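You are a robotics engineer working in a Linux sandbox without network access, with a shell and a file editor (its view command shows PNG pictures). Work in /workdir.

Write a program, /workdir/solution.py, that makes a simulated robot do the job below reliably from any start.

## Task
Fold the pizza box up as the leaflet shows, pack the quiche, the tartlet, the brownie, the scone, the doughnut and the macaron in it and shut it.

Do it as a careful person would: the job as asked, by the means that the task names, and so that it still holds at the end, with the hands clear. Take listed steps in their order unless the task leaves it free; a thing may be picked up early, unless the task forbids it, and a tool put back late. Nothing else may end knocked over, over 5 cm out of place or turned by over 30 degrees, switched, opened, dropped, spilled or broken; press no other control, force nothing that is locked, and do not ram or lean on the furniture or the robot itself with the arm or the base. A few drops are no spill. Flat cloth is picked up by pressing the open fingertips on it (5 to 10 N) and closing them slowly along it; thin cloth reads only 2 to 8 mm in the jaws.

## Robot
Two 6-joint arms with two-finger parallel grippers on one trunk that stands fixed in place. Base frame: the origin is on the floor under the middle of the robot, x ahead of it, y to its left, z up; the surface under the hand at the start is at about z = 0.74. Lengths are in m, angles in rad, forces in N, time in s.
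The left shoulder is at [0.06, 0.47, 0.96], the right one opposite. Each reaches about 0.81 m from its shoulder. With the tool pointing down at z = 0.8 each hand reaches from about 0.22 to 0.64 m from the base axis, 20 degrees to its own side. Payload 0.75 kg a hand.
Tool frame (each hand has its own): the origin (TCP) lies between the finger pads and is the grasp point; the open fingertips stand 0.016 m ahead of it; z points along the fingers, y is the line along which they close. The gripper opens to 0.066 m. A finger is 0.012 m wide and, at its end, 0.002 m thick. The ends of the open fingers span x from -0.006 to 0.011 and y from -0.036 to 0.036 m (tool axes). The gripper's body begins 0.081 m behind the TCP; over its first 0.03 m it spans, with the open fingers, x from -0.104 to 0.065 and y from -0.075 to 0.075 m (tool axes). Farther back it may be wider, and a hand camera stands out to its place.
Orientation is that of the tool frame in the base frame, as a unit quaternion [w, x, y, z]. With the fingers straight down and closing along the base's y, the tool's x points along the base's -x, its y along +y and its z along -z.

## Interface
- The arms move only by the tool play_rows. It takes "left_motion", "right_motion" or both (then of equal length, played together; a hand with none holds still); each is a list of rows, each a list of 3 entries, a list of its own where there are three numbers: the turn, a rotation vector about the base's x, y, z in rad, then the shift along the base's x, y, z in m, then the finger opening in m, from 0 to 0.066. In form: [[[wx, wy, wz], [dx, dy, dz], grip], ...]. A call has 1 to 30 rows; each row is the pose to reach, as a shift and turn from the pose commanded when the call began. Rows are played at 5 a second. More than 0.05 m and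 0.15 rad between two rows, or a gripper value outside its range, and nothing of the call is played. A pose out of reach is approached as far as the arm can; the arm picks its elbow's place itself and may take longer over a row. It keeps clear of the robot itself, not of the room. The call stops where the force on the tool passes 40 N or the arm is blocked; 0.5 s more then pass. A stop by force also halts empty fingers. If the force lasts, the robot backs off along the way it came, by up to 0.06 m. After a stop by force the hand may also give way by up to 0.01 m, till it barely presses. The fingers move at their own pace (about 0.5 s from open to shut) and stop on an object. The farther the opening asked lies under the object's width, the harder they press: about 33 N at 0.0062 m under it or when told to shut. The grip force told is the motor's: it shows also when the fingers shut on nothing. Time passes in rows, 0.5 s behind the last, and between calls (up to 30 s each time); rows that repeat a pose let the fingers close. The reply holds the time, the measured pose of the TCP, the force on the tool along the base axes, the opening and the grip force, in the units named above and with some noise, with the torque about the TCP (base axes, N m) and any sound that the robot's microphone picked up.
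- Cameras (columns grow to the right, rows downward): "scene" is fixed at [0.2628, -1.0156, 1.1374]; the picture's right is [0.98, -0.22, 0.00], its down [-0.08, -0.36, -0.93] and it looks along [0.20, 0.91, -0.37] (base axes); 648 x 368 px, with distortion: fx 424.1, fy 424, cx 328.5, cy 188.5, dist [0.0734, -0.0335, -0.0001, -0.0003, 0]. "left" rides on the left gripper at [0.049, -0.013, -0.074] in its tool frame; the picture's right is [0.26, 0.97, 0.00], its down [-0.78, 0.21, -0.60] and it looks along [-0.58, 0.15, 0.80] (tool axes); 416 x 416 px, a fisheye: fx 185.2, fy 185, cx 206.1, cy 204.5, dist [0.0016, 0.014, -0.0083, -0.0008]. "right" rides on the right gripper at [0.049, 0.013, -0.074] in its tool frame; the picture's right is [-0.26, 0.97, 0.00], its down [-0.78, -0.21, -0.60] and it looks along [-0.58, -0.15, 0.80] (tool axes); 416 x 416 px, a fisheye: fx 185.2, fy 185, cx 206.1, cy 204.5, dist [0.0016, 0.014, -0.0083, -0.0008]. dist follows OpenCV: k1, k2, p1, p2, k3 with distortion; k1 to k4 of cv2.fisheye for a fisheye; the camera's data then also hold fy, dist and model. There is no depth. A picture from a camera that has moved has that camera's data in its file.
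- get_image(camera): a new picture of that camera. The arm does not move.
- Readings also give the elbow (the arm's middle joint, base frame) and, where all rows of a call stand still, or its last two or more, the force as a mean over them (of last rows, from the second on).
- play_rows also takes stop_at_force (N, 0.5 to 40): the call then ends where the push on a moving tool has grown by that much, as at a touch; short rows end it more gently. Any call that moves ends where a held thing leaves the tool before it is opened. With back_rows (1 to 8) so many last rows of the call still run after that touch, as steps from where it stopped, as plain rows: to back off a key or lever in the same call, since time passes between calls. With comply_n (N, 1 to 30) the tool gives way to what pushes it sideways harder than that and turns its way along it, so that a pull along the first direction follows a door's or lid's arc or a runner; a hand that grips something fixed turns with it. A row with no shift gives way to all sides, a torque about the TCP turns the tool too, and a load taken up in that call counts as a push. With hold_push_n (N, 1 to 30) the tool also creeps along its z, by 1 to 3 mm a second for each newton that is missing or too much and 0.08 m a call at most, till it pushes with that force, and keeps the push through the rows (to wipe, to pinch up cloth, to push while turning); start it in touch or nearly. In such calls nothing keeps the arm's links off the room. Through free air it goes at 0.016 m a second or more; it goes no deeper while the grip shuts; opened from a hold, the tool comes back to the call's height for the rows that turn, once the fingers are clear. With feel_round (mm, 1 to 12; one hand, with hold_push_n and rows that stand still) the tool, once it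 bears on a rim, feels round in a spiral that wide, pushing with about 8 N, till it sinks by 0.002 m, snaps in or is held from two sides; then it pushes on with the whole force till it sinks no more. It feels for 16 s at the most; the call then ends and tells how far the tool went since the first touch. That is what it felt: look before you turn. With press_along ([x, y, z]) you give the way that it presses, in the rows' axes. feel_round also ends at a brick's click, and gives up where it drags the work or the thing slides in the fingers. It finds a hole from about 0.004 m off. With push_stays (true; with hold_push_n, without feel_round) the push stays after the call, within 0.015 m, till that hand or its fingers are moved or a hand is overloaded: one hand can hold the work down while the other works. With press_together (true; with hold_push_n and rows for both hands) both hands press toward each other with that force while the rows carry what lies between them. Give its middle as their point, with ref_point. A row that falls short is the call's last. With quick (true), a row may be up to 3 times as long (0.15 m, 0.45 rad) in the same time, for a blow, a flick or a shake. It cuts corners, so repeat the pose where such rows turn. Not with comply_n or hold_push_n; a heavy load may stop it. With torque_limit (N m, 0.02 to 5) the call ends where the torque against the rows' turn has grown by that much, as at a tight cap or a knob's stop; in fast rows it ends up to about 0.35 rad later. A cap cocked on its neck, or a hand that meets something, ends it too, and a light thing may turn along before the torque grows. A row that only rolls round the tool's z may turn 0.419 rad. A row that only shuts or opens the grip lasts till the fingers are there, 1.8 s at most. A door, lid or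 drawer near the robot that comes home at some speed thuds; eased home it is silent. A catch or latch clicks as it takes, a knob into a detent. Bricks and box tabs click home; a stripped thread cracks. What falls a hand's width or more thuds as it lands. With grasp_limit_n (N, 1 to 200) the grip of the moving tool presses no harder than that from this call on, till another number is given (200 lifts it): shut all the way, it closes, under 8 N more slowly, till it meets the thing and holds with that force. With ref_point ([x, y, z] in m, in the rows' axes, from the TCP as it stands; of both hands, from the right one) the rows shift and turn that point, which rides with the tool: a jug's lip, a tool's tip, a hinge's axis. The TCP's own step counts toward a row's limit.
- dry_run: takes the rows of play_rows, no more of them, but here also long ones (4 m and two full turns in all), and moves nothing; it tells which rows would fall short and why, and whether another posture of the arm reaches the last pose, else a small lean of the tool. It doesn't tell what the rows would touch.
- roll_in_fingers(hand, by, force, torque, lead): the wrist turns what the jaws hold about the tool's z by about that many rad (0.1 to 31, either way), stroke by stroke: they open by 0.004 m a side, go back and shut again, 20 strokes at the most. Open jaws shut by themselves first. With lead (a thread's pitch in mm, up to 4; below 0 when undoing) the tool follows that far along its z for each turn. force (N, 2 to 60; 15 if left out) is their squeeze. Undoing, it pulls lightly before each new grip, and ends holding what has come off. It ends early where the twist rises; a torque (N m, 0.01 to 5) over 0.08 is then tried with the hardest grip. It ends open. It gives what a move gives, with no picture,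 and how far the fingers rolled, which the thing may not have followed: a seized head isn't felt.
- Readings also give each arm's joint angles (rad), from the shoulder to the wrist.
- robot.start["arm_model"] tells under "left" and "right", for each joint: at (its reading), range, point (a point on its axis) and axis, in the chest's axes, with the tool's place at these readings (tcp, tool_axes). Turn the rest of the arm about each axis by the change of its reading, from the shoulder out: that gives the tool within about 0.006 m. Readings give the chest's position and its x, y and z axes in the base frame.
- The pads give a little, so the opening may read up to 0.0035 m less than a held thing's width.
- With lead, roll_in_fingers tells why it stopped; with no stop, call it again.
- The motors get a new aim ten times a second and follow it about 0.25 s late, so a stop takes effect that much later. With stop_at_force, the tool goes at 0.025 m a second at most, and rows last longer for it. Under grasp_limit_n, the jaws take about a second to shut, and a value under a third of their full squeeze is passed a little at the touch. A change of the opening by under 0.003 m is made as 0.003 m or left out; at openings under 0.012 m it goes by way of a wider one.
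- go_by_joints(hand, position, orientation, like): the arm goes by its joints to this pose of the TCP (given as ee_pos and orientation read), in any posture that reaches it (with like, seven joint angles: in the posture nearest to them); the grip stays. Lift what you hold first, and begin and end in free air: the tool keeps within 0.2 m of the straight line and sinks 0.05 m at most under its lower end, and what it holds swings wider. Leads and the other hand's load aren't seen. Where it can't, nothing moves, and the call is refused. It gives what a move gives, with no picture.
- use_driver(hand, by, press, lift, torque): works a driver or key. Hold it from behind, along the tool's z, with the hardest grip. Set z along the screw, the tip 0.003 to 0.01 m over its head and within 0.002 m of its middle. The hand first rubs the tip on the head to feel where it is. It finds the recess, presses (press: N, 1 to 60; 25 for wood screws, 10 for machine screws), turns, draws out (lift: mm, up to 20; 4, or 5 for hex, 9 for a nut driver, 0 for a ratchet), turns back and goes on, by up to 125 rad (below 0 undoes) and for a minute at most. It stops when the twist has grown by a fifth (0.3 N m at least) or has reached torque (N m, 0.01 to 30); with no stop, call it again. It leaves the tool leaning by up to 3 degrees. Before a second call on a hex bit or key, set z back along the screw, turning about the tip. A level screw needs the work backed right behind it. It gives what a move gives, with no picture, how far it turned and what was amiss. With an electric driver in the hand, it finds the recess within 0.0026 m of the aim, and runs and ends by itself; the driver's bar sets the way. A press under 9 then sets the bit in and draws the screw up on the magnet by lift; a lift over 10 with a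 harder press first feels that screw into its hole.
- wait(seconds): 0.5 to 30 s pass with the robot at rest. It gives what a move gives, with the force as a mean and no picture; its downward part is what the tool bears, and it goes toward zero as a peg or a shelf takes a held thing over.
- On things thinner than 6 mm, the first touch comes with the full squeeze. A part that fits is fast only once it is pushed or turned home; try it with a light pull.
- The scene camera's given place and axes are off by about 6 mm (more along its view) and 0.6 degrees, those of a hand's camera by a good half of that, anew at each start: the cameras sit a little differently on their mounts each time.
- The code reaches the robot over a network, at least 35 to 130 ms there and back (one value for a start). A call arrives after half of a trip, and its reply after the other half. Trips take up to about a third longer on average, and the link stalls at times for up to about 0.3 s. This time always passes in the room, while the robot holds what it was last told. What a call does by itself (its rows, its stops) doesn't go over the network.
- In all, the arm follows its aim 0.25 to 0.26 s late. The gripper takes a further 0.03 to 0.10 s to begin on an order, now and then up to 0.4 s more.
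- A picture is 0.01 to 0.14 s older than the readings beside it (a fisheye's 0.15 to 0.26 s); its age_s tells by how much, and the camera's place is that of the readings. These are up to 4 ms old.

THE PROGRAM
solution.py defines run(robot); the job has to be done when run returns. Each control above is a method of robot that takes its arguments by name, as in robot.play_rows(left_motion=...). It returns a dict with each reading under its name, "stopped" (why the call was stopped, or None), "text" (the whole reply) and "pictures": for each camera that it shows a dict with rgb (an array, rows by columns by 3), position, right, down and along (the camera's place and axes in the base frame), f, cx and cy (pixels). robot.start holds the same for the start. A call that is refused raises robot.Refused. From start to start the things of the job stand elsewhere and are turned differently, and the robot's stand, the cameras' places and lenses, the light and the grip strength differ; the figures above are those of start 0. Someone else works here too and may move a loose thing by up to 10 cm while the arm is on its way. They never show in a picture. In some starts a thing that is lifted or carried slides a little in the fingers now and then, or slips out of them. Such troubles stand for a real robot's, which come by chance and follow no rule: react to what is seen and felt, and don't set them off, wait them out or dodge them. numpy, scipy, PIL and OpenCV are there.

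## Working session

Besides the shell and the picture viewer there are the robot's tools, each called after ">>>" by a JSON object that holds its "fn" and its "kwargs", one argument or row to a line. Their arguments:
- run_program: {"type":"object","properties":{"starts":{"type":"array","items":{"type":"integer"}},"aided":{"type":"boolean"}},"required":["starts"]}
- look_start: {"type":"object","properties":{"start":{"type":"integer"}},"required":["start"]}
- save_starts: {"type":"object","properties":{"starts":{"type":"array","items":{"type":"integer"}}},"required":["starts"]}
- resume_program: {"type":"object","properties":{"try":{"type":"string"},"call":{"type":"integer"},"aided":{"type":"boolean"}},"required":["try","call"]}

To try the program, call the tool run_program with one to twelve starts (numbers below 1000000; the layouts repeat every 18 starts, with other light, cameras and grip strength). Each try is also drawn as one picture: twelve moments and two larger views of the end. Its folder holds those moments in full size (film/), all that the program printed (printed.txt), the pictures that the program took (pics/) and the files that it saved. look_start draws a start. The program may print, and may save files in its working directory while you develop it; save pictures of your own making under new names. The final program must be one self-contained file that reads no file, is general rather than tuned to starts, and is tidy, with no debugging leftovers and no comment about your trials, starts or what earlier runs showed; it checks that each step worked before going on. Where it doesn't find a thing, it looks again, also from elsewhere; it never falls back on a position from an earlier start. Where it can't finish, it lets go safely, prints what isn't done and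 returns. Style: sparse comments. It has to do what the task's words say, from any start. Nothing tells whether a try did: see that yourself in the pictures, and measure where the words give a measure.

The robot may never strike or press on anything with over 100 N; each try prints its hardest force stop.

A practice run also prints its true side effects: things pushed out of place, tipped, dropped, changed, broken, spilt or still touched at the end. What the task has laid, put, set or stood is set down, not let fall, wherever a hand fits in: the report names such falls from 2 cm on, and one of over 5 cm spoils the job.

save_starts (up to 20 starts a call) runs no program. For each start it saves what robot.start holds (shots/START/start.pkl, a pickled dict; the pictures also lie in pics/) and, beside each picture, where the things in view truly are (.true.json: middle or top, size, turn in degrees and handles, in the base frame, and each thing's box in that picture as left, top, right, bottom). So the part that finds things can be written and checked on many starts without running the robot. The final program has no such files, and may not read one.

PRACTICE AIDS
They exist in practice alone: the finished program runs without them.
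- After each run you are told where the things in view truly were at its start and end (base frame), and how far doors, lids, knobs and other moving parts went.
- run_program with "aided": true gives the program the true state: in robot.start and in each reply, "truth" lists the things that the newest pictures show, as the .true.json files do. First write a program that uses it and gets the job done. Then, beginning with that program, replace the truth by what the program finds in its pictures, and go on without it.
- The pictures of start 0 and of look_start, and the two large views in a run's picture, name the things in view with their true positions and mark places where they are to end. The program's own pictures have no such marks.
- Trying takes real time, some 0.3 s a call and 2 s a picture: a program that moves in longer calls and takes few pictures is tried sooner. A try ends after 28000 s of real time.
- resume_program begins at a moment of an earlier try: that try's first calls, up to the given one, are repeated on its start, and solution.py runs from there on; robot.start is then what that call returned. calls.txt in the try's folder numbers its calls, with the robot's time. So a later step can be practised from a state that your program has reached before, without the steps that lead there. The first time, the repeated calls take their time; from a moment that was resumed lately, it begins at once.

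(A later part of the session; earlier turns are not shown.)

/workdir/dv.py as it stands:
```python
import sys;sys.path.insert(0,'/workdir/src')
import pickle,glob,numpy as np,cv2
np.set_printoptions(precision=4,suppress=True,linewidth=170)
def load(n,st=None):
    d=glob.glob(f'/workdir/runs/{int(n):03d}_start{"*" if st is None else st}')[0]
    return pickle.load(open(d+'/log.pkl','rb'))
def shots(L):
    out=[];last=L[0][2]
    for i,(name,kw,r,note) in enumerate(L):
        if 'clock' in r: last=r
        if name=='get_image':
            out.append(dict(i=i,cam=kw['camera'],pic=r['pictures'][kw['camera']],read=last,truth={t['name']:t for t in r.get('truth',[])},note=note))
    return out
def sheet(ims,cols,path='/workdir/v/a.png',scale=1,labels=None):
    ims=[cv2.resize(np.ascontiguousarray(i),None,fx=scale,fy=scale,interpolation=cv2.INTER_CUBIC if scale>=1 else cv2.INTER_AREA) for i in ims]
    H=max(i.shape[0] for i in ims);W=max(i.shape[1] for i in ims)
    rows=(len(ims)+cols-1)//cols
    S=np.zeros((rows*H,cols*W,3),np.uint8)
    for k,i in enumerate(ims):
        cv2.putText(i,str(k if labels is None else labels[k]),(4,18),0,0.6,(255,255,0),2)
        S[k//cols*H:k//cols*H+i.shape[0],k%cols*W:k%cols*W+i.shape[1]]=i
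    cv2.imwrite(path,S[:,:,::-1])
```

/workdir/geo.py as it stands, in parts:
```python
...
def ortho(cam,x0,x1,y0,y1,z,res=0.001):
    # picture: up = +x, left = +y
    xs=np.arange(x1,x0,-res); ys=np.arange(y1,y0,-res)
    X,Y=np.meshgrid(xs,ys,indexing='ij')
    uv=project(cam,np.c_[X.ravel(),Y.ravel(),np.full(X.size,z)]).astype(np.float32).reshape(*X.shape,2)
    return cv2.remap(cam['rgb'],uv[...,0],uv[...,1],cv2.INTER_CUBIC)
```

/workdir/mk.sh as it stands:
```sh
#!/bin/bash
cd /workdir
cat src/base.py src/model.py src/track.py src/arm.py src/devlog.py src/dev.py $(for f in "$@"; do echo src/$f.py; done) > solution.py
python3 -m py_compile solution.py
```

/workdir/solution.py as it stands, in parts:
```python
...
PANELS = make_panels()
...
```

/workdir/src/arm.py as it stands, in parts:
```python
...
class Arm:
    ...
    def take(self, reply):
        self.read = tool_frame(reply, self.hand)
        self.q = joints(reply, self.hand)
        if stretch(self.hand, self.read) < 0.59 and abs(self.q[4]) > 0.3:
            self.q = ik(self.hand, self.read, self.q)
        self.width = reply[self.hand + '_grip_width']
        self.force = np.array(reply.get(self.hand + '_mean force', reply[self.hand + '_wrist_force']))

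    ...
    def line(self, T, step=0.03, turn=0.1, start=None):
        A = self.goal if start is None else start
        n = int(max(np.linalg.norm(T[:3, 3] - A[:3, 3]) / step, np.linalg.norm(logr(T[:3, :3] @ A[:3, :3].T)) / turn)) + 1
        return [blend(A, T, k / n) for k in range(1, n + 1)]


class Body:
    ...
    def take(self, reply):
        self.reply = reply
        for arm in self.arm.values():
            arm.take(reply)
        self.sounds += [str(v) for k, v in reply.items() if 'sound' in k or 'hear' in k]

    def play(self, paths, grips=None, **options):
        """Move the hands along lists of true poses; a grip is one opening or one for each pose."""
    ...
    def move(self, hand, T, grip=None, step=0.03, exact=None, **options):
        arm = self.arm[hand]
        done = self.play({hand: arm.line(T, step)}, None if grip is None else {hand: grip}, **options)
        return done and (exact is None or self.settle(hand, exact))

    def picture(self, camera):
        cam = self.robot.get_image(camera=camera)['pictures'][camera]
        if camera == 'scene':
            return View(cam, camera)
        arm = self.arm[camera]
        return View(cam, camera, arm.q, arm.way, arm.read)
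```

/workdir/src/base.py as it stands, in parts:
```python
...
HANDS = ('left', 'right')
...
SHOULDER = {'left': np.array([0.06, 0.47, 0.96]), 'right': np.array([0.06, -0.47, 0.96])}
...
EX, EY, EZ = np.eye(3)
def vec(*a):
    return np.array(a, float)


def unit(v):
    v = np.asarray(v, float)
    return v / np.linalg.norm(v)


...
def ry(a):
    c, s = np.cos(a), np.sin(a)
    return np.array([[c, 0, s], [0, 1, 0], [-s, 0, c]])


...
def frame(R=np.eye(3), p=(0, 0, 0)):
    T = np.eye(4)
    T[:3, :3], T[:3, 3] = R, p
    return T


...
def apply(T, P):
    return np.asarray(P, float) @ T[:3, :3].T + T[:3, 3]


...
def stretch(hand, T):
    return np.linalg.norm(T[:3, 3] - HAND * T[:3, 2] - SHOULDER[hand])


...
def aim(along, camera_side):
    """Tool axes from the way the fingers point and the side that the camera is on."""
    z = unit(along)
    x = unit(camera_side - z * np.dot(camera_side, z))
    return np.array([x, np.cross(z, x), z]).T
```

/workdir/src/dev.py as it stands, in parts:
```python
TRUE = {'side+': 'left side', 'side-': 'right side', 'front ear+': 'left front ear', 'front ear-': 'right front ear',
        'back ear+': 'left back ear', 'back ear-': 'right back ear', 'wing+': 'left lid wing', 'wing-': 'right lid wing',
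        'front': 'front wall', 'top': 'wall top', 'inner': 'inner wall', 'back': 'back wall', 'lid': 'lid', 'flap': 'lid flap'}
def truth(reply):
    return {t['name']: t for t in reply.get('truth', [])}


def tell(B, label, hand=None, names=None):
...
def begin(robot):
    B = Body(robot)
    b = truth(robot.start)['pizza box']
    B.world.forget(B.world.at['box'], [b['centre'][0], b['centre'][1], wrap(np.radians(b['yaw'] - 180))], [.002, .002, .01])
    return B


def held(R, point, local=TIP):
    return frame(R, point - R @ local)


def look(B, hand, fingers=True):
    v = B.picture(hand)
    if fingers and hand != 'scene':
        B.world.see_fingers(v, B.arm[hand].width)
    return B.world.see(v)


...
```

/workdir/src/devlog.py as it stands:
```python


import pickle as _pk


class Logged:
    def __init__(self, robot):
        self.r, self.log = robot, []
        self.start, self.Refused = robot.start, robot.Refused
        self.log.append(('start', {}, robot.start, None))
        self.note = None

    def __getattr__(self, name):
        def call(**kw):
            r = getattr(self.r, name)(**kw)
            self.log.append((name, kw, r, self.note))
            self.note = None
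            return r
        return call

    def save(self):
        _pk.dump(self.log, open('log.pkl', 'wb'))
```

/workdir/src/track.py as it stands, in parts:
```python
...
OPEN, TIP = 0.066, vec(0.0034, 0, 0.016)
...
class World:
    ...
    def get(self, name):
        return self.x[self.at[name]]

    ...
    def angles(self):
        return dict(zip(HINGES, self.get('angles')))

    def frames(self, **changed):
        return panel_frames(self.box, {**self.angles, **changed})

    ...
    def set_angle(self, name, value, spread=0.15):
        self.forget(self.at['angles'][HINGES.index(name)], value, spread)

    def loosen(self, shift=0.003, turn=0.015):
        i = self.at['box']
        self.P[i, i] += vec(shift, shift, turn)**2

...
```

>>> {"fn": "run_program", "kwargs": {
  "starts": [0],
  "aided": true
}}

```text
start 0: the program ran to its end; ended at 127 s after 92 calls; force stops 0; side effects: tartbox is still touched; picture: runs/008_start0/film.png
truly, at the start (base frame, m): pizza box middle [0.435, -0.171, 0.741], turned 179.0 degrees; quiche middle [0.557, 0.168, 0.759], turned -24.0 degrees; pizza box inside top [0.435, -0.173, 0.743], turned 179.0 degrees; tartlet middle [0.632, 0.135, 0.759], turned -24.0 degrees; brownie middle [0.59, 0.243, 0.76], turned -24.0 degrees; scone middle [0.665, 0.21, 0.763], turned -24.0 degrees; doughnut middle [0.622, 0.318, 0.761], turned -24.0 degrees; macaron middle [0.697, 0.286, 0.761], turned -24.0 degrees; pizza box right front ear middle [0.316, -0.042, 0.741], turned to -0.0 degrees (shut 90.0, open 0.0); pizza box right side middle [0.313, -0.169, 0.741], turned to 0.0 degrees (shut 90.0, open 0.0); pizza box front wall middle [0.437, -0.045, 0.741], turned to -0.0 degrees (shut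 90.0, open 0.0); pizza box wall top middle [0.438, -0.016, 0.741], turned to -0.0 degrees (shut 90.0, open 0.0); pizza box inner wall middle [0.438, 0.012, 0.741], turned to 0.0 degrees (shut 90.0, open 0.0); pastry board middle [0.627, 0.227, 0.745], turned -24.0 degrees; pizza box right back ear middle [0.311, -0.295, 0.741], turned to 0.0 degrees (shut 90.0, open 0.0); pizza box left front ear middle [0.559, -0.046, 0.741], turned to -0.0 degrees (shut 90.0, open 0.0)
truly, at the end (base frame, m): pizza box middle [0.408, -0.15, 0.895], turned 179.0 degrees; quiche middle [0.557, 0.168, 0.759], turned -24.0 degrees; pizza box inside top [0.406, -0.152, 0.896], turned 179.0 degrees; tartlet middle [0.632, 0.135, 0.759], turned -24.0 degrees; brownie middle [0.59, 0.243, 0.76], turned -24.0 degrees; scone middle [0.665, 0.21, 0.763], turned -24.0 degrees; doughnut middle [0.622, 0.318, 0.761], turned -24.0 degrees; macaron middle [0.697, 0.286, 0.761], turned -24.0 degrees; pizza box right side middle [0.342, -0.149, 0.809], turned to 69.4 degrees (shut 90.0, open 0.0); pizza box right back ear middle [0.339, -0.275, 0.809], turned to -0.0 degrees (shut 90.0, open 0.0); pizza box right front ear middle [0.345, -0.021, 0.809], turned to -0.2 degrees (shut 90.0, open 0.0); pizza box back wall middle [0.406, -0.277, 0.895], turned to -2.3 degrees (shut 90.0, open 0.0); pizza box front wall middle [0.411, -0.023, 0.895], turned to 0.3 degrees (shut 90.0, open 0.0); pizza box wall top middle [0.411, 0.005, 0.895], turned to -0.0 degrees (shut 90.0, open 0.0); pizza box inner wall middle [0.412, 0.033, 0.895], turned to 0.0 degrees (shut 90.0, open 0.0); pizza box left side middle [0.459, -0.151, 1.005], turned to 0.3 degrees (shut 90.0, open 0.0)
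truly, parts that move: pizza box right front ear turns from 90 (shut) to 0 (open) degrees: -0 at the start, -0.2 to -0 on the way, -0.2 at the end; pizza box right side turns from 90 (shut) to 0 (open) degrees: 0 at the start, 0 to 133.7 on the way, 69.4 at the end; pizza box front wall turns from 90 (shut) to 0 (open) degrees: -0 at the start, -0 to 0.3 on the way, 0.3 at the end; pizza box wall top turns from 90 (shut) to 0 (open) degrees: -0 at the start, -0 to -0 on the way, -0 at the end; pizza box inner wall turns from 90 (shut) to 0 (open) degrees: 0 at the start, 0 to 0 on the way, 0 at the end; pizza box right back ear turns from 90 (shut) to 0 (open) degrees: 0 at the start, 0 to 0 on the way, -0 at the end; pizza box left front ear turns from 90 (shut) to 0 (open) degrees: -0 at the start, -0 to -0 on the way, -0 at the end; pizza box back wall turns from 90 (shut) to 0 (open) degrees: -0 at the start, -3.5 to 0.6 on the way, -2.3 at the end
27226
---
55 press: side-=22 box(449,-158,741,-1,t0) r tip(-118.4,0.6,-0.4) w65.3 g0 F[-8. -9. 24.]
56 close: side-=22 box(449,-157,741,-1,t0) r tip(-119.8,2.1,-1.5) w59.3 g10 F[-14. -11.  25.]
57 close: side-=22 box(448,-156,741,-1,t0) r tip(-114.8,2.4,-0.3) w58.5 g6 F[-4. -4. 17.]
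58 close: side-=22 box(448,-156,741,-1,t0) r tip(-116.7,2.0,-0.9) w58.3 g6 F[-5. -5. 12.]
59 roll 0.1: side-=24 box(450,-154,741,-1,t0) r tip(-114.5,5.1,3.1) w52.9 g9 F[-5. -4. 16.]
60 roll 0.25: side-=35 box(451,-154,741,-1,t0) r tip(-113.2,5.0,7.0) w52.0 g6 F[-5. -6. 15.]
61 roll 0.4: side-=44 box(451,-153,741,-1,t0) r tip(-111.6,5.4,10.6) w50.2 g6 F[-5. -4. 13.]
62 roll 0.55: side-=50 box(454,-154,741,-1,t0) r tip(-110.9,5.5,13.3) w44.5 g10 F[-5. -3. 11.]
63 roll 0.7: side-=58 box(454,-153,741,-1,t0) r tip(-108.3,6.0,15.9) w44.5 g9 F[-7. -4. 12.]
64 roll 0.85: side-=67 box(455,-153,741,-1,t0) r tip(-105.2,6.3,18.3) w43.7 g8 F[-6. -4. 11.]
67 open: side-=31 box(455,-154,741,-1,t0) r tip(-108.7,0.7,27.9) w65.6 g0 F[ 4.  2. -2.]
69 up: side-=31 box(455,-154,741,-1,t0) r tip(-120.4,1.2,71.6) w65.6 g0 F[ 1.  2. -1.]
70 wait: side-=31 box(455,-154,741,-1,t0) r tip(-120.5,0.7,71.8) w65.6 g0 F[ 2.  2. -1.]
(np.int64(112), np.int64(122)) 31.42935739671663
---
76 press: side-=31 box(455,-154,741,-1,t0) r tip(-122.2,-3.6,0.7) w66.0 g1 F[ -9. -11.  30.]
77 close: side-=31 box(459,-148,741,-1,t0) r tip(-112.9,-0.4,-1.1) w51.7 g3 F[-8. -9. 22.]
78 close: side-=48 box(459,-147,741,-1,t0) r tip(-104.9,1.2,-0.9) w36.4 g5 F[-4. -5. 17.]
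79 close: side-=63 box(460,-147,741,-1,t0) r tip(-98.3,1.4,-0.6) w24.7 g5 F[-4. -5. 17.]
80 roll 0.1: side-=85 box(460,-147,741,-1,t0) r tip(-92.8,2.0,1.3) w13.8 g4 F[ 1. -3.  9.]
81 roll 0.25: side-=98 box(460,-147,741,-1,t0) r tip(-91.9,2.0,1.4) w7.1 g6 F[-4. -4. 12.]
82 roll 0.4: side-=111 box(461,-146,741,-2,t0) r tip(-90.8,2.5,2.1) w2.4 g15 F[-5. -4. 12.]
83 roll 0.55: side-=120 box(462,-146,741,-2,t0) r tip(-89.3,3.4,1.8) w2.4 g15 F[-5. -4. 11.]
84 roll 0.7: side-=126 box(463,-145,741,-1,t0) r tip(-88.6,3.5,1.7) w2.4 g16 F[-5. -3. 10.]
85 roll 0.85: side-=134 box(463,-145,741,-1,t0) r tip(-88.4,3.7,1.4) w2.6 g16 F[-4. -2.  8.]
88 open: side-=70 box(460,-148,743,-1,t1) r tip(-106.8,-1.5,28.1) w66.0 g0 F[ 4.  3. -2.]
90 up: side-=70 back=-2 box(421,-150,886,-1,t55) r tip(-119.3,-2.3,69.8) w66.0 g0 F[ 1.  2. -2.]
91 wait: side-=69 back=-2 box(408,-150,895,-1,t65) r tip(-119.2,-3.2,70.2) w66.0 g0 F[ 2.  2. -2.]
(np.int64(0), np.int64(153)) 69.35850732515487
```

```bash
cd /workdir && python3 -c "
from dv import *
S=shots(load(8))
S=S[-5:]
sheet([s['pic']['rgb'] for s in S],3,scale=0.9,labels=[s['i'] for s in S])
"; head -30 runs/008_start0/printed.txt
```

```text
---
17 press: box(436,-171,741,-1,t0) r tip(-119.2,3.1,-1.0) w65.3 g0 F[-6. -8. 20.]
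18 close: box(436,-170,741,-1,t0) r tip(-116.8,6.3,-1.0) w60.0 g9 F[-6. -6. 20.]
19 roll 0.1: side-=11 box(437,-169,741,-1,t0) r tip(-115.5,5.9,3.8) w59.7 g8 F[-5. -5. 18.]
20 roll 0.25: side-=22 box(437,-169,741,-1,t0) r tip(-114.1,5.8,8.2) w58.8 g5 F[-4. -4. 15.]
21 roll 0.4: side-=8 box(432,-169,741,0,t0) r tip(-109.7,5.3,9.1) w38.9 g0 F[ 1. -1.  5.]
22 roll 0.55: side-=8 box(429,-168,741,0,t0) r tip(-106.3,4.5,7.5) w21.9 g0 F[-3. -2.  6.]
23 roll 0.7: side-=8 box(430,-168,741,0,t0) r tip(-99.8,4.3,1.7) w0.0 g6 F[-3. -2.  1.]
24 roll 0.85: side-=8 box(432,-167,741,0,t0) r tip(-91.1,6.0,0.7) w0.0 g5 F[-4. -3.  8.]
27 open: side-=8 box(432,-168,741,0,t0) r tip(-109.4,1.5,29.9) w66.0 g0 F[ 4.  2. -2.]
29 up: side-=8 box(432,-168,741,0,t0) r tip(-121.1,1.1,71.0) w66.0 g0 F[ 2.  2. -1.]
30 wait: side-=8 box(432,-168,741,0,t0) r tip(-121.4,0.3,71.0) w66.0 g0 F[ 2.  2. -1.]
(np.int64(115), np.int64(128)) 8.237932340853337
---
36 press: side-=8 box(433,-168,741,0,t0) r tip(-118.3,0.5,0.2) w65.1 g0 F[-8. -6. 23.]
37 close: side-=8 box(438,-162,741,0,t0) r tip(-113.1,3.6,-1.4) w61.4 g7 F[-7. -6. 17.]
38 close: side-=7 box(438,-162,741,0,t0) r tip(-107.5,4.5,0.2) w61.5 g7 F[ 2. -0. 12.]
39 close: side-=7 box(438,-162,741,0,t0) r tip(-107.6,4.4,0.2) w61.5 g7 F[ 2.  0. 12.]
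40 roll 0.1: side-=19 box(438,-162,741,0,t0) r tip(-112.1,3.5,3.5) w60.4 g9 F[-5. -5. 14.]
41 roll 0.25: side-=30 box(438,-162,741,0,t0) r tip(-110.7,3.3,8.1) w59.3 g5 F[-3. -5. 14.]
42 roll 0.4: side-=28 box(443,-162,741,0,t0) r tip(-111.6,3.2,10.8) w48.5 g2 F[-3. -3.  8.]
43 roll 0.55: side-=35 box(446,-160,741,-1,t0) r tip(-107.6,5.5,14.1) w46.4 g9 F[-6. -4. 12.]
44 roll 0.7: side-=44 box(446,-160,741,-1,t0) r tip(-105.1,5.3,16.8) w46.4 g8 F[-5. -2. 10.]
45 roll 0.85: side-=52 box(446,-160,741,-1,t0) r tip(-102.2,5.4,19.4) w46.2 g8 F[-5. -3. 10.]
48 open: side-=22 box(446,-160,741,-1,t0) r tip(-105.1,0.6,31.2) w66.0 g0 F[ 3.  3. -1.]
50 up: side-=22 box(446,-160,741,-1,t0) r tip(-117.6,0.9,73.0) w66.0 g0 F[ 2.  2. -1.]
51 wait: side-=22 box(446,-160,741,-1,t0) r tip(-117.6,0.3,73.2) w66.0 g0 F[ 2.  2. -1.]
(np.int64(110), np.int64(121)) 22.220510201127226
---
55 press: side-=22 box(449,-158,741,-1,t0) r tip(-118.4,0.6,-0.4) w65.3 g0 F[-8. -9. 24.]
```

View /workdir/v/a.png

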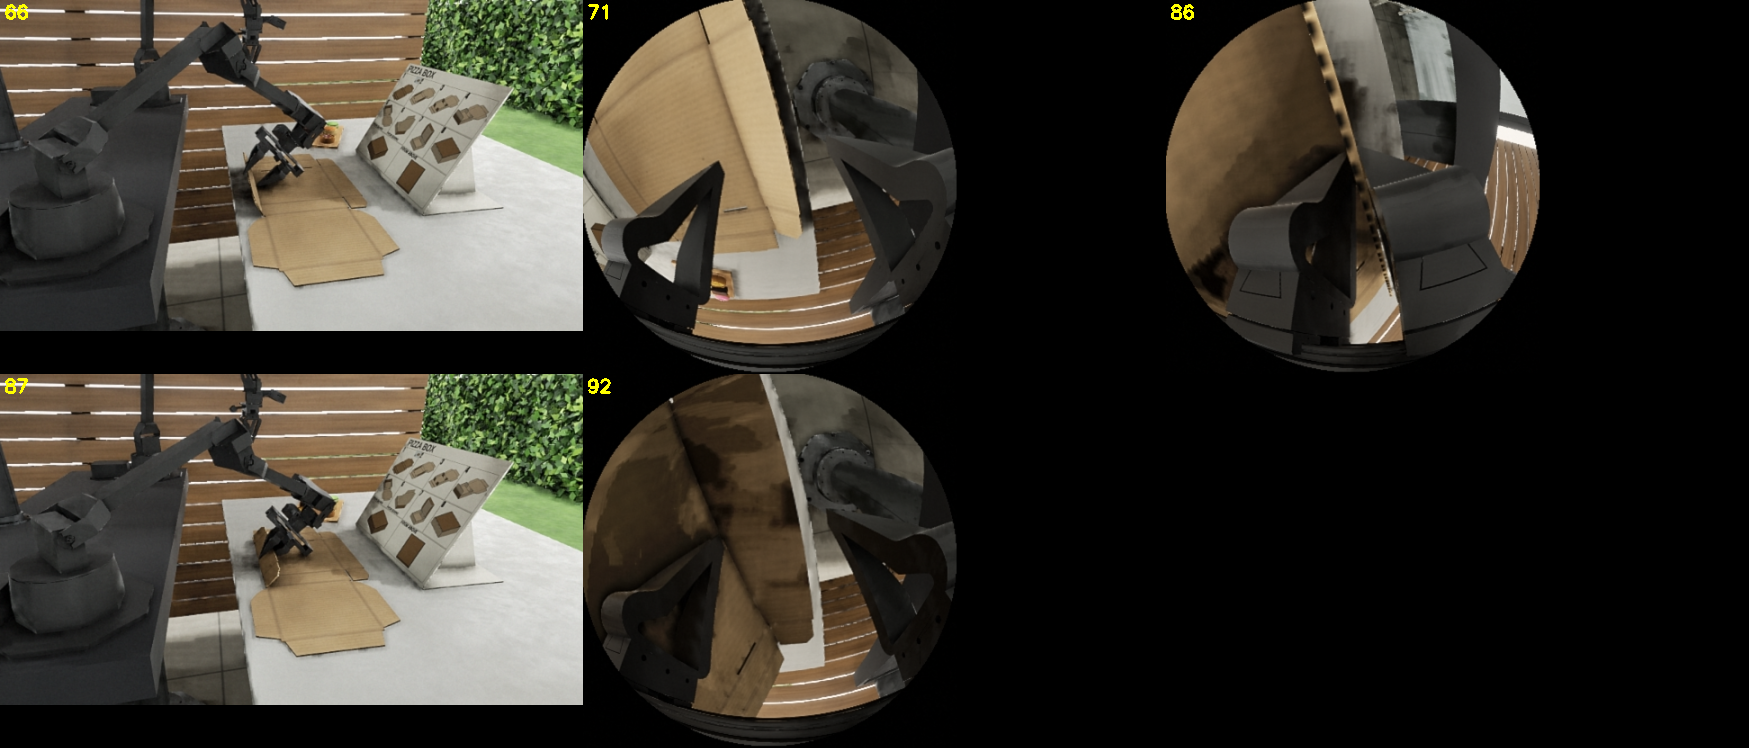

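```bash
cd /workdir && cat >> src/dev.py <<'EOF'


def natural(hand, point, least=0.0, limit=0.585):
    out = unit((point - SHOULDER[hand]) * [1, 1, 0])
    for tilt in np.arange(least, 0.9, 0.03):
        T = held(aim(out * np.sin(tilt) - EZ * np.cos(tilt), -out), point)
        if stretch(hand, T) < limit:
            break
    return T[:3, :3], tilt


def angle(B, name):
    for entry in B.robot.log[::-1]:
        t = truth(entry[2]).get('pizza box ' + TRUE[name])
        if t:
            return np.radians(t['now'])
EOF
cat > src/exp6.py <<'EOF'


def job(robot):
    B = begin(robot); W = B.world; h = 'right'
    def pose(u, v, z, R, local=TIP):
        return W.box @ held(R, vec(u, v, z), local)
    R0 = aim(-EZ, -EX)
    B.move(h, pose(-.1, -.1, .14, R0), exact=.001); look(B, h)
    pin = apply(W.box, (.04, .07, 0))
    R, tilt = natural('left', pin, .3); print('tilt', tilt)
    for z in (.12, .05, .02):
        B.move('left', held(R, pin + EZ * z), exact=.001); print(look(B, 'left'))
    B.move('left', held(R, pin + EZ * -.007), step=.005); tell(B, 'pin', 'left')
    heel = vec(-.0015, 0, .016)
    for z in (.08, .03):
        B.move(h, pose(-.155, -.04, z, R0, heel), exact=.001); print(look(B, h))
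    def arc(deg, r, below=.0015):
        a = np.radians(deg)
        return pose(-.0965 - r * np.cos(a) - below * np.sin(a), -.04, r * np.sin(a) - below * np.cos(a), R0, heel)
    B.move(h, arc(0, .056, .005), step=.005); tell(B, 'down', h)
    B.move(h, arc(0, .042, .004), step=.004); tell(B, 'in', HANDS)
    for d in (5, 10, 20, 30, 45, 60, 90, 110, 130, 145, 160, 170, 178):
        B.move(h, arc(d, .042 if d < 40 else .038), step=.005); tell(B, f'arc {d}', h)
        if d in (20, 90, 160): B.picture(h); B.picture('scene')
    for d in (150, 120, 90):
        B.move(h, arc(d, .04), step=.01); tell(B, f'back {d}', h)
    B.move(h, pose(-.13, -.04, .09, R0)); tell(B, 'off', HANDS)
    B.take(robot.wait(seconds=20)); tell(B, 'wait', h)
    B.picture(h); B.picture('scene'); B.picture('left')
EOF
./mk.sh exp6
```

```text
(no output)
```

>>> {"fn": "run_program", "kwargs": {
  "starts": [11],
  "aided": true
}}

```text
start 11: the program ran to its end; ended at 73 s after 59 calls; force stops 0; side effects: tartbox is still touched; picture: runs/009_start11/film.png
truly, at the start (base frame, m): pizza box middle [0.386, -0.155, 0.741], turned 179.0 degrees; quiche middle [0.513, 0.327, 0.759], turned -131.0 degrees; pizza box inside top [0.386, -0.157, 0.743], turned 179.0 degrees; tartlet middle [0.459, 0.266, 0.759], turned -131.0 degrees; brownie middle [0.575, 0.273, 0.76], turned -131.0 degrees; scone middle [0.521, 0.212, 0.763], turned -131.0 degrees; doughnut middle [0.636, 0.219, 0.761], turned -131.0 degrees; macaron middle [0.582, 0.158, 0.761], turned -131.0 degrees; pastry board middle [0.548, 0.243, 0.745], turned -131.0 degrees; pizza box front wall middle [0.388, -0.028, 0.741], turned to -0.0 degrees (shut 90.0, open 0.0); pizza box wall top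 middle [0.388, 0.0, 0.741], turned to -0.0 degrees (shut 90.0, open 0.0); pizza box inner wall middle [0.389, 0.028, 0.741], turned to 0.0 degrees (shut 90.0, open 0.0); pizza box right front ear middle [0.266, -0.025, 0.741], turned to -0.0 degrees (shut 90.0, open 0.0); pizza box left front ear middle [0.509, -0.029, 0.741], turned to -0.0 degrees (shut 90.0, open 0.0); pizza box right side middle [0.264, -0.153, 0.741], turned to 0.0 degrees (shut 90.0, open 0.0); pizza box left side middle [0.507, -0.157, 0.741], turned to 0.0 degrees (shut 90.0, open 0.0)
truly, at the end (base frame, m): pizza box middle [0.394, -0.159, 0.741], turned 179.0 degrees; quiche middle [0.513, 0.327, 0.759], turned -131.0 degrees; pizza box inside top [0.394, -0.161, 0.743], turned 179.0 degrees; tartlet middle [0.459, 0.266, 0.759], turned -131.0 degrees; brownie middle [0.575, 0.273, 0.76], turned -131.0 degrees; scone middle [0.521, 0.212, 0.763], turned -131.0 degrees; doughnut middle [0.636, 0.219, 0.761], turned -131.0 degrees; macaron middle [0.582, 0.158, 0.761], turned -131.0 degrees; pizza box front wall middle [0.396, -0.032, 0.741], turned to 0.0 degrees (shut 90.0, open 0.0); pizza box wall top middle [0.396, -0.004, 0.742], turned to -0.0 degrees (shut 90.0, open 0.0); pizza box left front ear middle [0.517, -0.033, 0.742], turned to 0.0 degrees (shut 90.0, open 0.0); pizza box inner wall middle [0.396, 0.024, 0.742], turned to -0.0 degrees (shut 90.0, open 0.0); pizza box left side middle [0.516, -0.16, 0.742], turned to 0.0 degrees (shut 90.0, open 0.0); pizza box right side middle [0.273, -0.158, 0.742], turned to 1.3 degrees (shut 90.0, open 0.0); pizza box right back ear middle [0.272, -0.284, 0.742], turned to 0.0 degrees (shut 90.0, open 0.0); pizza box right front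 ear middle [0.274, -0.03, 0.742], turned to 0.0 degrees (shut 90.0, open 0.0)
truly, parts that move: pizza box front wall turns from 90 (shut) to 0 (open) degrees: -0 at the start, -0 to -0 on the way, 0 at the end; pizza box wall top turns from 90 (shut) to 0 (open) degrees: -0 at the start, -0 to -0 on the way, -0 at the end; pizza box inner wall turns from 90 (shut) to 0 (open) degrees: 0 at the start, 0 to 0 on the way, -0 at the end; pizza box right front ear turns from 90 (shut) to 0 (open) degrees: -0 at the start, -0 to -0 on the way, 0 at the end; pizza box left front ear turns from 90 (shut) to 0 (open) degrees: -0 at the start, -0 to -0 on the way, 0 at the end; pizza box right side turns from 90 (shut) to 0 (open) degrees: 0 at the start, 0 to 1.3 on the way, 1.3 at the end; pizza box left side turns from 90 (shut) to 0 (open) degrees: 0 at the start, 0 to 0 on the way, 0 at the end; pizza box right back ear turns from 90 (shut) to 0 (open) degrees: 0 at the start, 0 to 0 on the way, 0 at the end
tilt 0.4199999999999999
(np.int64(172), np.int64(182))
(np.int64(150), np.int64(167))
(np.int64(122), np.int64(148))
20 pin: box(389,-159,741,-1,t0) l tip(40.1,66.8,3.7) w66.0 g0 F[-2.  4.  8.]
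(np.int64(137), np.int64(157))
(np.int64(125), np.int64(136))
31 down: box(389,-159,741,-1,t0) r tip(-156.3,-37.1,-4.1) w66.0 g0 F[-1. -1.  0.]
32 in: box(393,-159,741,-1,t0) l tip(43.3,67.4,3.4) w65.8 g0 F[-1.  3. 10.] r tip(-148.2,-38.0,-3.0) w65.8 g0 F[-6. -3.  1.]
33 arc 5: box(394,-159,741,-1,t0) r tip(-141.1,-36.4,5.0) w66.0 g0 F[-1. -0. -2.]
34 arc 10: box(394,-159,741,-1,t0) r tip(-140.5,-36.9,8.4) w66.0 g0 F[-1. -1. -2.]
35 arc 20: box(394,-159,741,-1,t0) r tip(-139.5,-36.5,15.1) w66.0 g0 F[-0.  0. -2.]
38 arc 30: box(394,-159,741,-1,t0) r tip(-137.0,-37.6,22.5) w66.0 g0 F[-1.  0. -2.]
39 arc 45: box(394,-159,741,-1,t0) r tip(-127.8,-36.6,29.9) w66.0 g0 F[-0. -1. -1.]
40 arc 60: box(394,-159,741,-1,t0) r tip(-120.5,-35.7,35.8) w66.0 g0 F[ 0.  0. -2.]
41 arc 90: box(394,-159,741,-1,t0) r tip(-103.0,-37.2,39.4) w66.0 g0 F[-1. -2.  0.]
44 arc 110: box(394,-159,741,-1,t0) r tip(-89.6,-37.7,38.9) w66.0 g0 F[-2. -1.  0.]
45 arc 130: box(394,-159,741,-1,t0) r tip(-76.6,-36.8,32.3) w66.0 g0 F[-2. -1.  1.]
46 arc 145: box(394,-159,741,-1,t0) r tip(-69.7,-37.1,25.3) w66.0 g0 F[-2. -2.  1.]
47 arc 160: box(394,-159,741,-1,t0) r tip(-64.9,-37.6,16.5) w66.0 g0 F[-2. -2.  1.]
50 arc 170: box(394,-159,741,-1,t0) r tip(-63.9,-36.7,10.7) w66.0 g0 F[-1. -1.  1.]
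51 arc 178: box(394,-159,741,-1,t0) r tip(-63.0,-36.7,5.4) w66.0 g0 F[-4. -2.  1.]
52 back 150: box(394,-159,741,-1,t0) r tip(-66.4,-38.4,25.3) w66.0 g0 F[ 2.  2. -1.]
53 back 120: box(394,-159,741,-1,t0) r tip(-81.2,-40.0,38.0) w66.0 g0 F[ 1.  2. -2.]
54 back 90: box(394,-159,741,-1,t0) r tip(-100.1,-37.8,42.4) w66.0 g0 F[ 2.  1. -2.]
55 off: box(394,-159,741,-1,t0) l tip(44.5,67.4,3.7) w65.8 g0 F[0. 2. 6.] r tip(-128.8,-38.8,92.7) w66.0 g0 F[ 2.  2. -0.]
56 wait: box(394,-159,741,-1,t0) r tip(-131.1,-40.9,93.3) w66.0 g0 F[ 1.  1. -1.]
```

```bash
cd /workdir && python3 -c "
from dv import *
S=shots(load(9))
S=[s for s in S if s['i']>22][:6]
sheet([s['pic']['rgb'] for s in S],3,scale=0.9,labels=[s['i'] for s in S])
"
```

```text
(no output)
```

View /workdir/v/a.png

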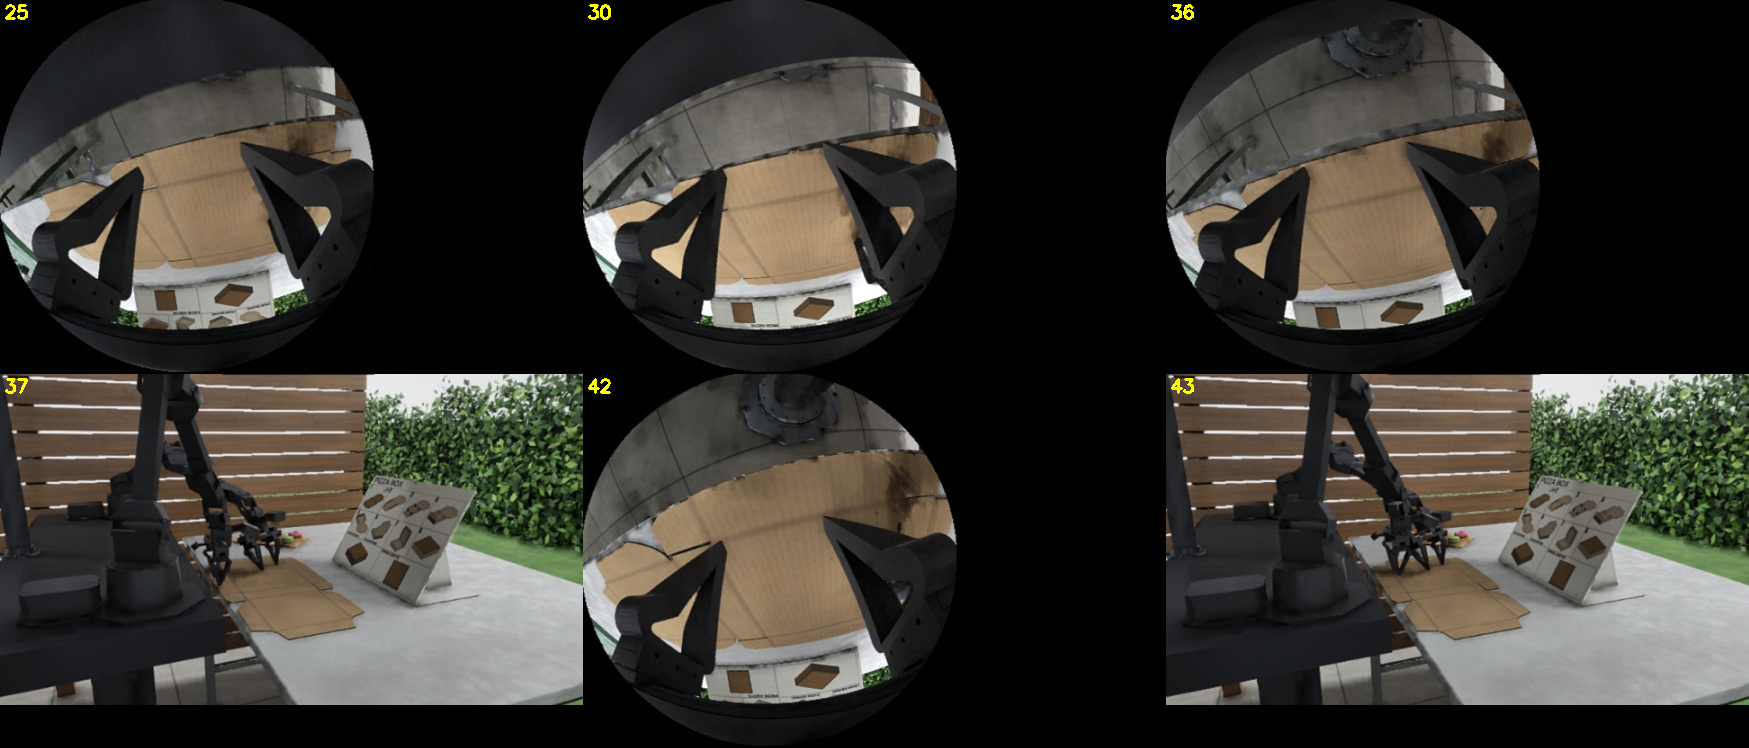

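```bash
cd /workdir && cat geo.py lay.py
```

```text
import numpy as np, cv2
from scipy.spatial.transform import Rotation as Rot
def rays(cam, uv):
    uv=np.asarray(uv,float).reshape(-1,1,2)
    K=np.array([[cam['f'],0,cam['cx']],[0,cam['fy'],cam['cy']],[0,0,1.]])
    if cam['model']=='fisheye':
        x=(uv[:,0]-[cam['cx'],cam['cy']])/[cam['f'],cam['fy']]
        td=np.linalg.norm(x,axis=1); t=td.copy(); k=cam['dist']
        for _ in range(10):
            t=td/(1+k[0]*t**2+k[1]*t**4+k[2]*t**6+k[3]*t**8)
        d=np.c_[x/np.maximum(td,1e-9)[:,None]*np.sin(t)[:,None],np.cos(t)]
    else:
        p=cv2.undistortPoints(uv,K,np.array(cam['dist'],float))[:,0]
        d=np.c_[p,np.ones(len(p))]; d/=np.linalg.norm(d,axis=1)[:,None]
    return d@np.array([cam['right'],cam['down'],cam['along']])
def onplane(cam,uv,z):
    d=rays(cam,uv); o=np.array(cam['position'])
    return o+d*((z-o[2])/d[:,2])[:,None]
def project(cam,P):
    q=(np.asarray(P,float).reshape(-1,3)-cam['position'])@np.array([cam['right'],cam['down'],cam['along']]).T
    k=cam['dist']
    if cam['model']=='fisheye':
        r=np.hypot(q[:,0],q[:,1]); t=np.arctan2(r,q[:,2])
        td=t*(1+k[0]*t**2+k[1]*t**4+k[2]*t**6+k[3]*t**8)
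        x=q[:,:2]*(td/np.maximum(r,1e-12))[:,None]
    else:
        x=q[:,:2]/np.maximum(q[:,2:],1e-3); r2=np.minimum((x**2).sum(1),1.5)
        a,b=x[:,0],x[:,1]
        s=1+k[0]*r2+k[1]*r2**2+k[4]*r2**3
        x=np.c_[a*s+2*k[2]*a*b+k[3]*(r2+2*a*a), b*s+k[2]*(r2+2*b*b)+2*k[3]*a*b]
    return x*[cam['f'],cam['fy']]+[cam['cx'],cam['cy']]
def ortho(cam,x0,x1,y0,y1,z,res=0.001):
    # picture: up = +x, left = +y
    xs=np.arange(x1,x0,-res); ys=np.arange(y1,y0,-res)
    X,Y=np.meshgrid(xs,ys,indexing='ij')
    uv=project(cam,np.c_[X.ravel(),Y.ravel(),np.full(X.size,z)]).astype(np.float32).reshape(*X.shape,2)
    return cv2.remap(cam['rgb'],uv[...,0],uv[...,1],cv2.INTER_CUBIC)
import json,glob,pickle,sys
import numpy as np
def things(i):
    T={}
    for f in glob.glob(f'shots/{i}/pics/*.true.json'):
        for t in json.load(open(f))['things']:
            T.setdefault(t['name'],t)
    return T
if __name__=='__main__':
    names=set()
    for i in range(18):
        T=things(i); names|=set(T)
        s=pickle.load(open(f'shots/{i}/start.pkl','rb'))
        b=T['pizza box'];p=T.get('pastry board',{})
        print(i,b['centre'],b['size'],b['yaw'],'board',p.get('centre'),p.get('yaw'),'chest',s['chest position'],s['chest axes'][0], s['left_ee_pos'],s['right_ee_pos'])
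    print(names)
    for i in range(18):
        T=things(i)
        print(i,[(n,T[n]['size']) for n in ['quiche','tartlet','brownie','scone','doughnut','macaron'] if n in T])
    for i in range(18):
        s=pickle.load(open(f'shots/{i}/start.pkl','rb'))
        print(i,{c:(p['rgb'].shape,p['f'],p['model'],p['position'].round(3).tolist()) for c,p in s['pictures'].items()}, s['arm_model']['left']['point'][0], s['arm_model']['right']['point'][0])
```

```bash
cd /workdir && cat > map1.py <<'EOF'
from dv import *
from geo import *
from lay import things
ims=[]
for i in range(18):
    s=pickle.load(open(f'shots/{i}/start.pkl','rb'))
    a=ortho(s['pictures']['right'],0.1,0.85,-0.7,0.45,0.74,0.003)
    b=ortho(s['pictures']['left'],0.1,0.85,-0.7,0.45,0.74,0.003)
    ys=np.arange(0.45,-0.7,-0.003)
    a[:,ys>0.07]=b[:,ys>0.07]
    for x in np.arange(.2,.81,.1):
        r=int((0.85-x)/0.003); cv2.line(a,(0,r),(12,r),(255,0,0),1);cv2.line(a,(a.shape[1]-12,r),(a.shape[1],r),(255,0,0),1)
    for x in (.3,.7): a[int((0.85-x)/0.003),::4]=(255,0,0)
    a[::4,int(.45/.003)]=(255,0,0)
    ims.append(a)
sheet(ims,4,scale=1.15)
EOF
python3 map1.py
```

```text
(no output)
```

View /workdir/v/a.png

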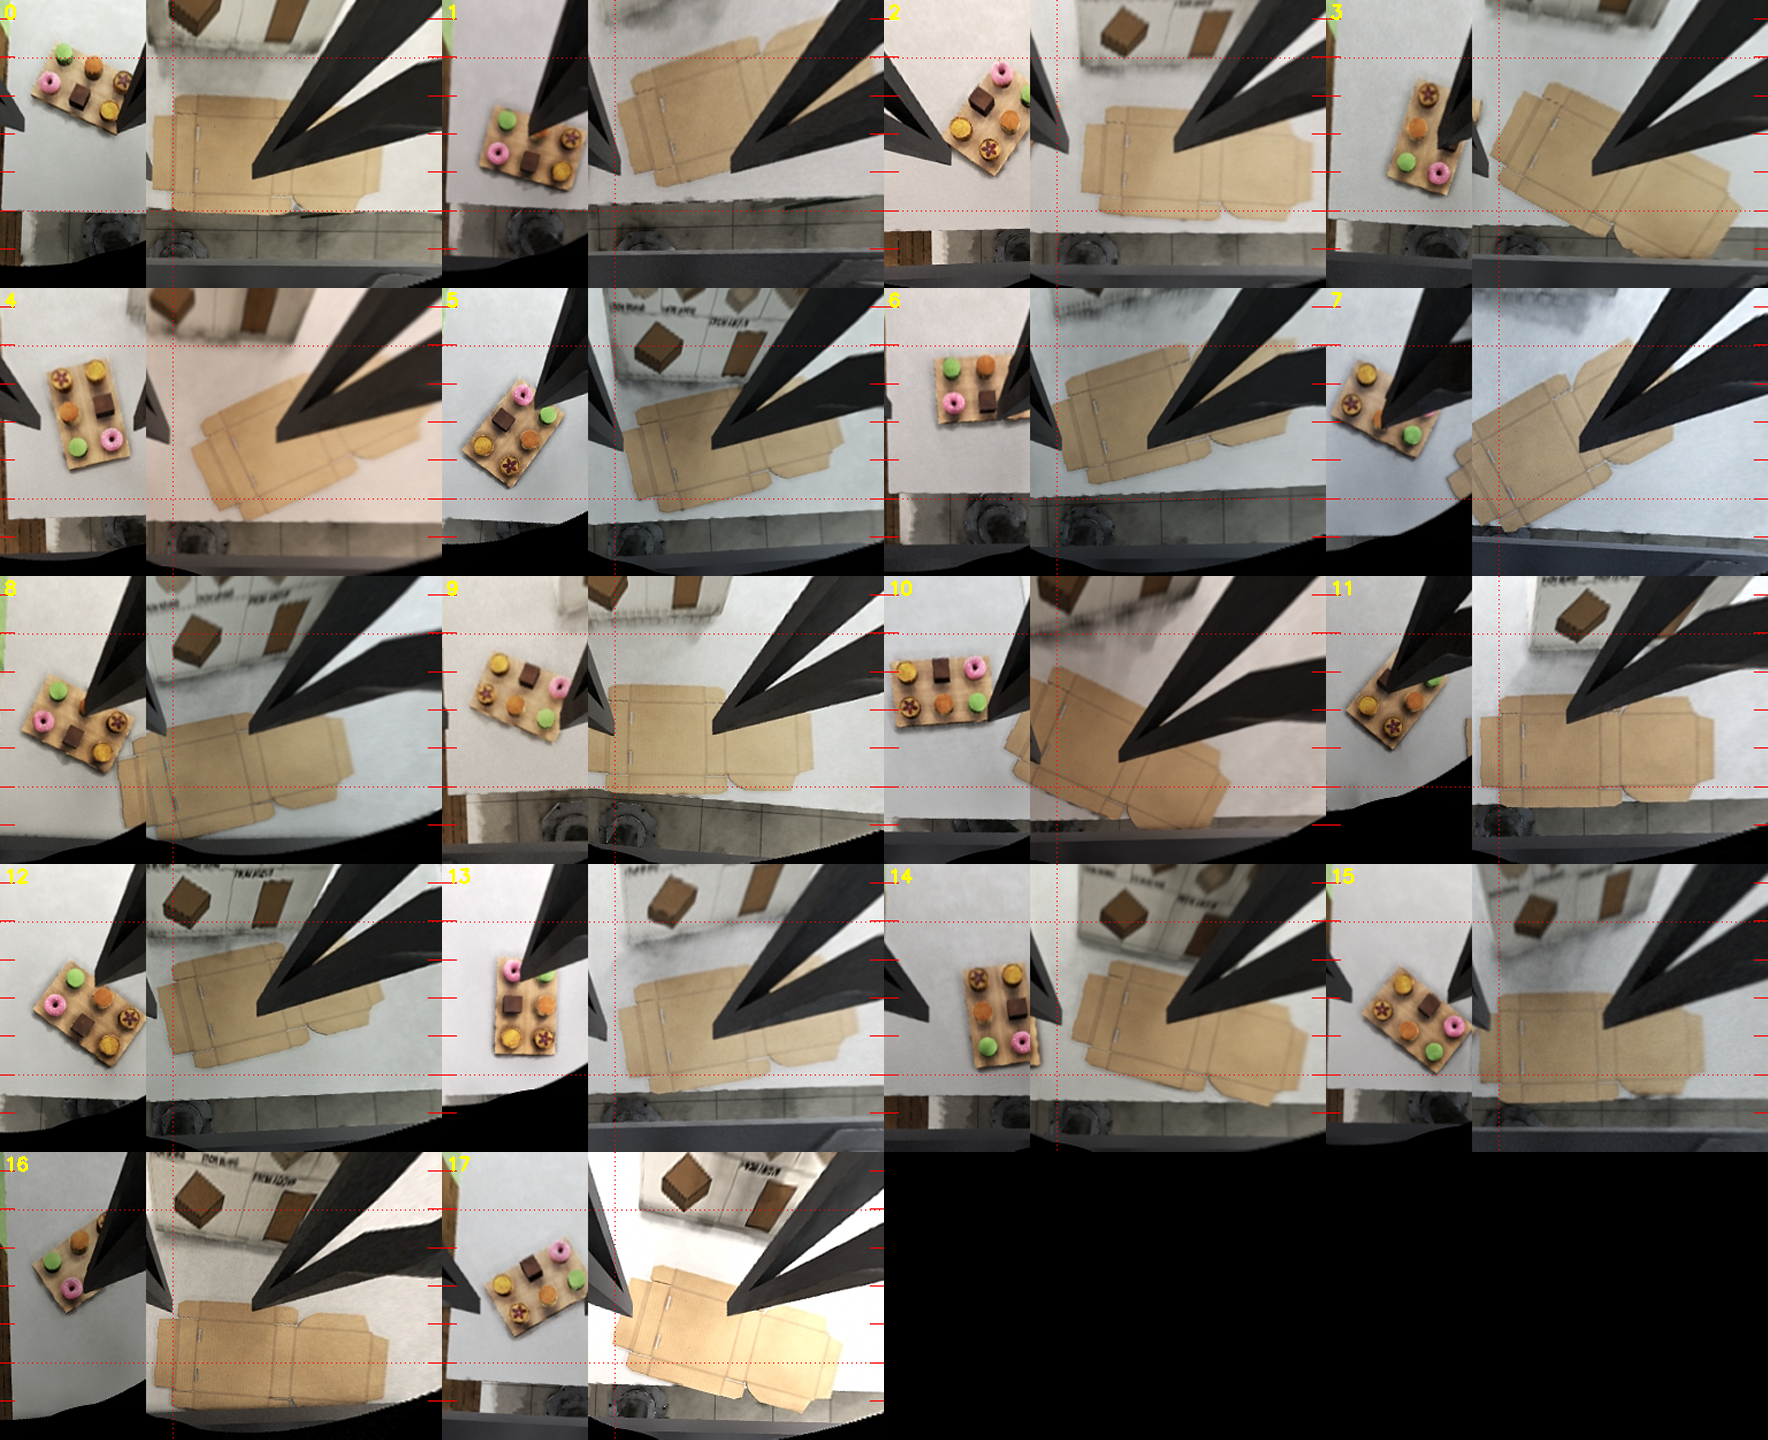

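```bash
cd /workdir && cat > src/exp7.py <<'EOF'


def crease(W, name, s=0.0, **changed):
    parent, at, way, _ = PANELS[name]
    x = vec(*way, 0)
    along = np.abs(np.cross(x, EZ))
    return W.frames(**changed)[parent] @ frame(np.array([x, np.cross(EZ, x), EZ]).T, vec(*at, 0) + s * along)


def finger(F, c, side, x, z, phi, w):
    """side -1: inner finger, +1: outer finger; the inner corner of its tip at (x, z)"""
    return F @ held(ry(-phi) @ aim(-EZ, c * EY), vec(x, 0, z), TIP + side * c * w / 2 * EY)


def lift(B, h, name, s, cam, L=.0496, a=.002, top=.87, squeeze=7, depth=.009, steps=(0.3, 0.6, 1.0)):
    W = B.world; arm = B.arm[h]
    F = crease(W, name, s); c = np.sign(F[:3, 1] @ cam)
    B.move(h, finger(F, c, -1, -a - .004, .07, 0, OPEN), grip=OPEN, exact=.002); look(B, h)
    F = crease(W, name, s)
    B.move(h, finger(F, c, -1, -a - .004, .025, -.05, OPEN), exact=.001); look(B, h)
    F = crease(W, name, s)
    B.move(h, finger(F, c, -1, -a, .008, -.06, .06), grip=.06, exact=.001)
    B.move(h, finger(F, c, -1, -a, -depth, -.06, .06), step=.004); tell(B, 'press', h)
    w = a + L * np.cos(W.angles[name])
    B.play({h: [finger(F, c, -1, -a, -depth, -.06, x) for x in np.linspace(.06, w, 6)]}, {h: 0.0}, grasp_limit_n=squeeze); tell(B, 'close', h)
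    for t in steps:
        B.move(h, finger(F, c, -1, -a, -depth, top * t, arm.width)); tell(B, f'roll {t}', h)
    w = arm.width
    B.play({h: [finger(F, c, -1, -a - .002, z, top, w) for z in (0, .006)] + [finger(F, c, -1, -a - .004, .008, top, .062)] * 2}, {h: [0, 0, .062, .062]})
    B.move(h, finger(F, c, -1, -a - .02, .03, top, OPEN), grip=OPEN)
    B.move(h, finger(F, c, -1, -a - .004, .07, 0, OPEN)); tell(B, 'off', h)
    W.loosen(); W.set_angle(name, angle(B, name), .03); look(B, h)


def flatten(B, h, name, s, cam, L=.0496, a=.014, depth=.008, hold=0):
    W = B.world; arm = B.arm[h]
    F = crease(W, name, s); c = np.sign(F[:3, 1] @ cam)
    B.move(h, finger(F, c, -1, -a, .008, 0, OPEN), grip=OPEN, exact=.001)
    B.move(h, finger(F, c, -1, -a, -depth, 0, OPEN), step=.004); tell(B, 'press', h)
    t0 = W.angles[name]
    def at(th):
        phi = np.interp(th, [t0, t0 + .5, 1.6, 2.3], [0, .2, .25, .75])
        w = a * np.cos(phi) + L * np.cos(th - phi) + .002
        return finger(F, c, -1, -a, -depth, phi, w), w
    last = t0
    for th in np.radians([45, 60, 90, 110, 130]):
        if th < t0: continue
        P = [at(t) for t in np.linspace(last, th, 6)]; last = th
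        B.play({h: [p for p, w in P]}, {h: [w for p, w in P]}, grasp_limit_n=20); tell(B, f'slide {np.degrees(th):.0f}', h)
    def outer(th, r, phi, w):
        return finger(F, c, 1, r * np.cos(th) + .0015 * np.sin(th), r * np.sin(th) - .0015 * np.cos(th), phi, w)
    B.move(h, outer(2.35, .034, .75, arm.grip), step=.005); tell(B, 'draw', h)
    B.play({h: [outer(2.35, .034, p, w) for p, w in zip(np.linspace(.75, 0.1, 8), np.linspace(.024, .045, 8))]}, {h: np.linspace(.024, .045, 8)}); tell(B, 'clear', h)
    for th in (150, 165, 180, 190):
        B.move(h, outer(np.radians(th), .036, .1, .045), step=.004); tell(B, f'down {th}', h)
    if hold: B.take(B.robot.wait(seconds=hold))
    B.play({h: [outer(th, .038, .1, .045) for th in np.linspace(3.0, 1.3, 12)]}); tell(B, 'back', h)
    B.move(h, outer(1.4, .09, 0, OPEN), grip=OPEN); tell(B, 'off', h)
    W.loosen(); W.set_angle(name, angle(B, name), .03); print(look(B, h))


def job(robot):
    B = begin(robot); W = B.world; h = 'right'
    B.move(h, W.box @ held(aim(-EZ, -EY), vec(0, -.02, .14)), exact=.001); look(B, h)
    for name, hold in (('side-', 0), ('side+', 20)):
        for k in range(3):
            lift(B, h, name, 0, -EY)
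            if W.angles[name] > .38: break
        flatten(B, h, name, 0, -EY, hold=hold)
        B.picture('scene')
EOF
./mk.sh exp7
```

```text
(no output)
```

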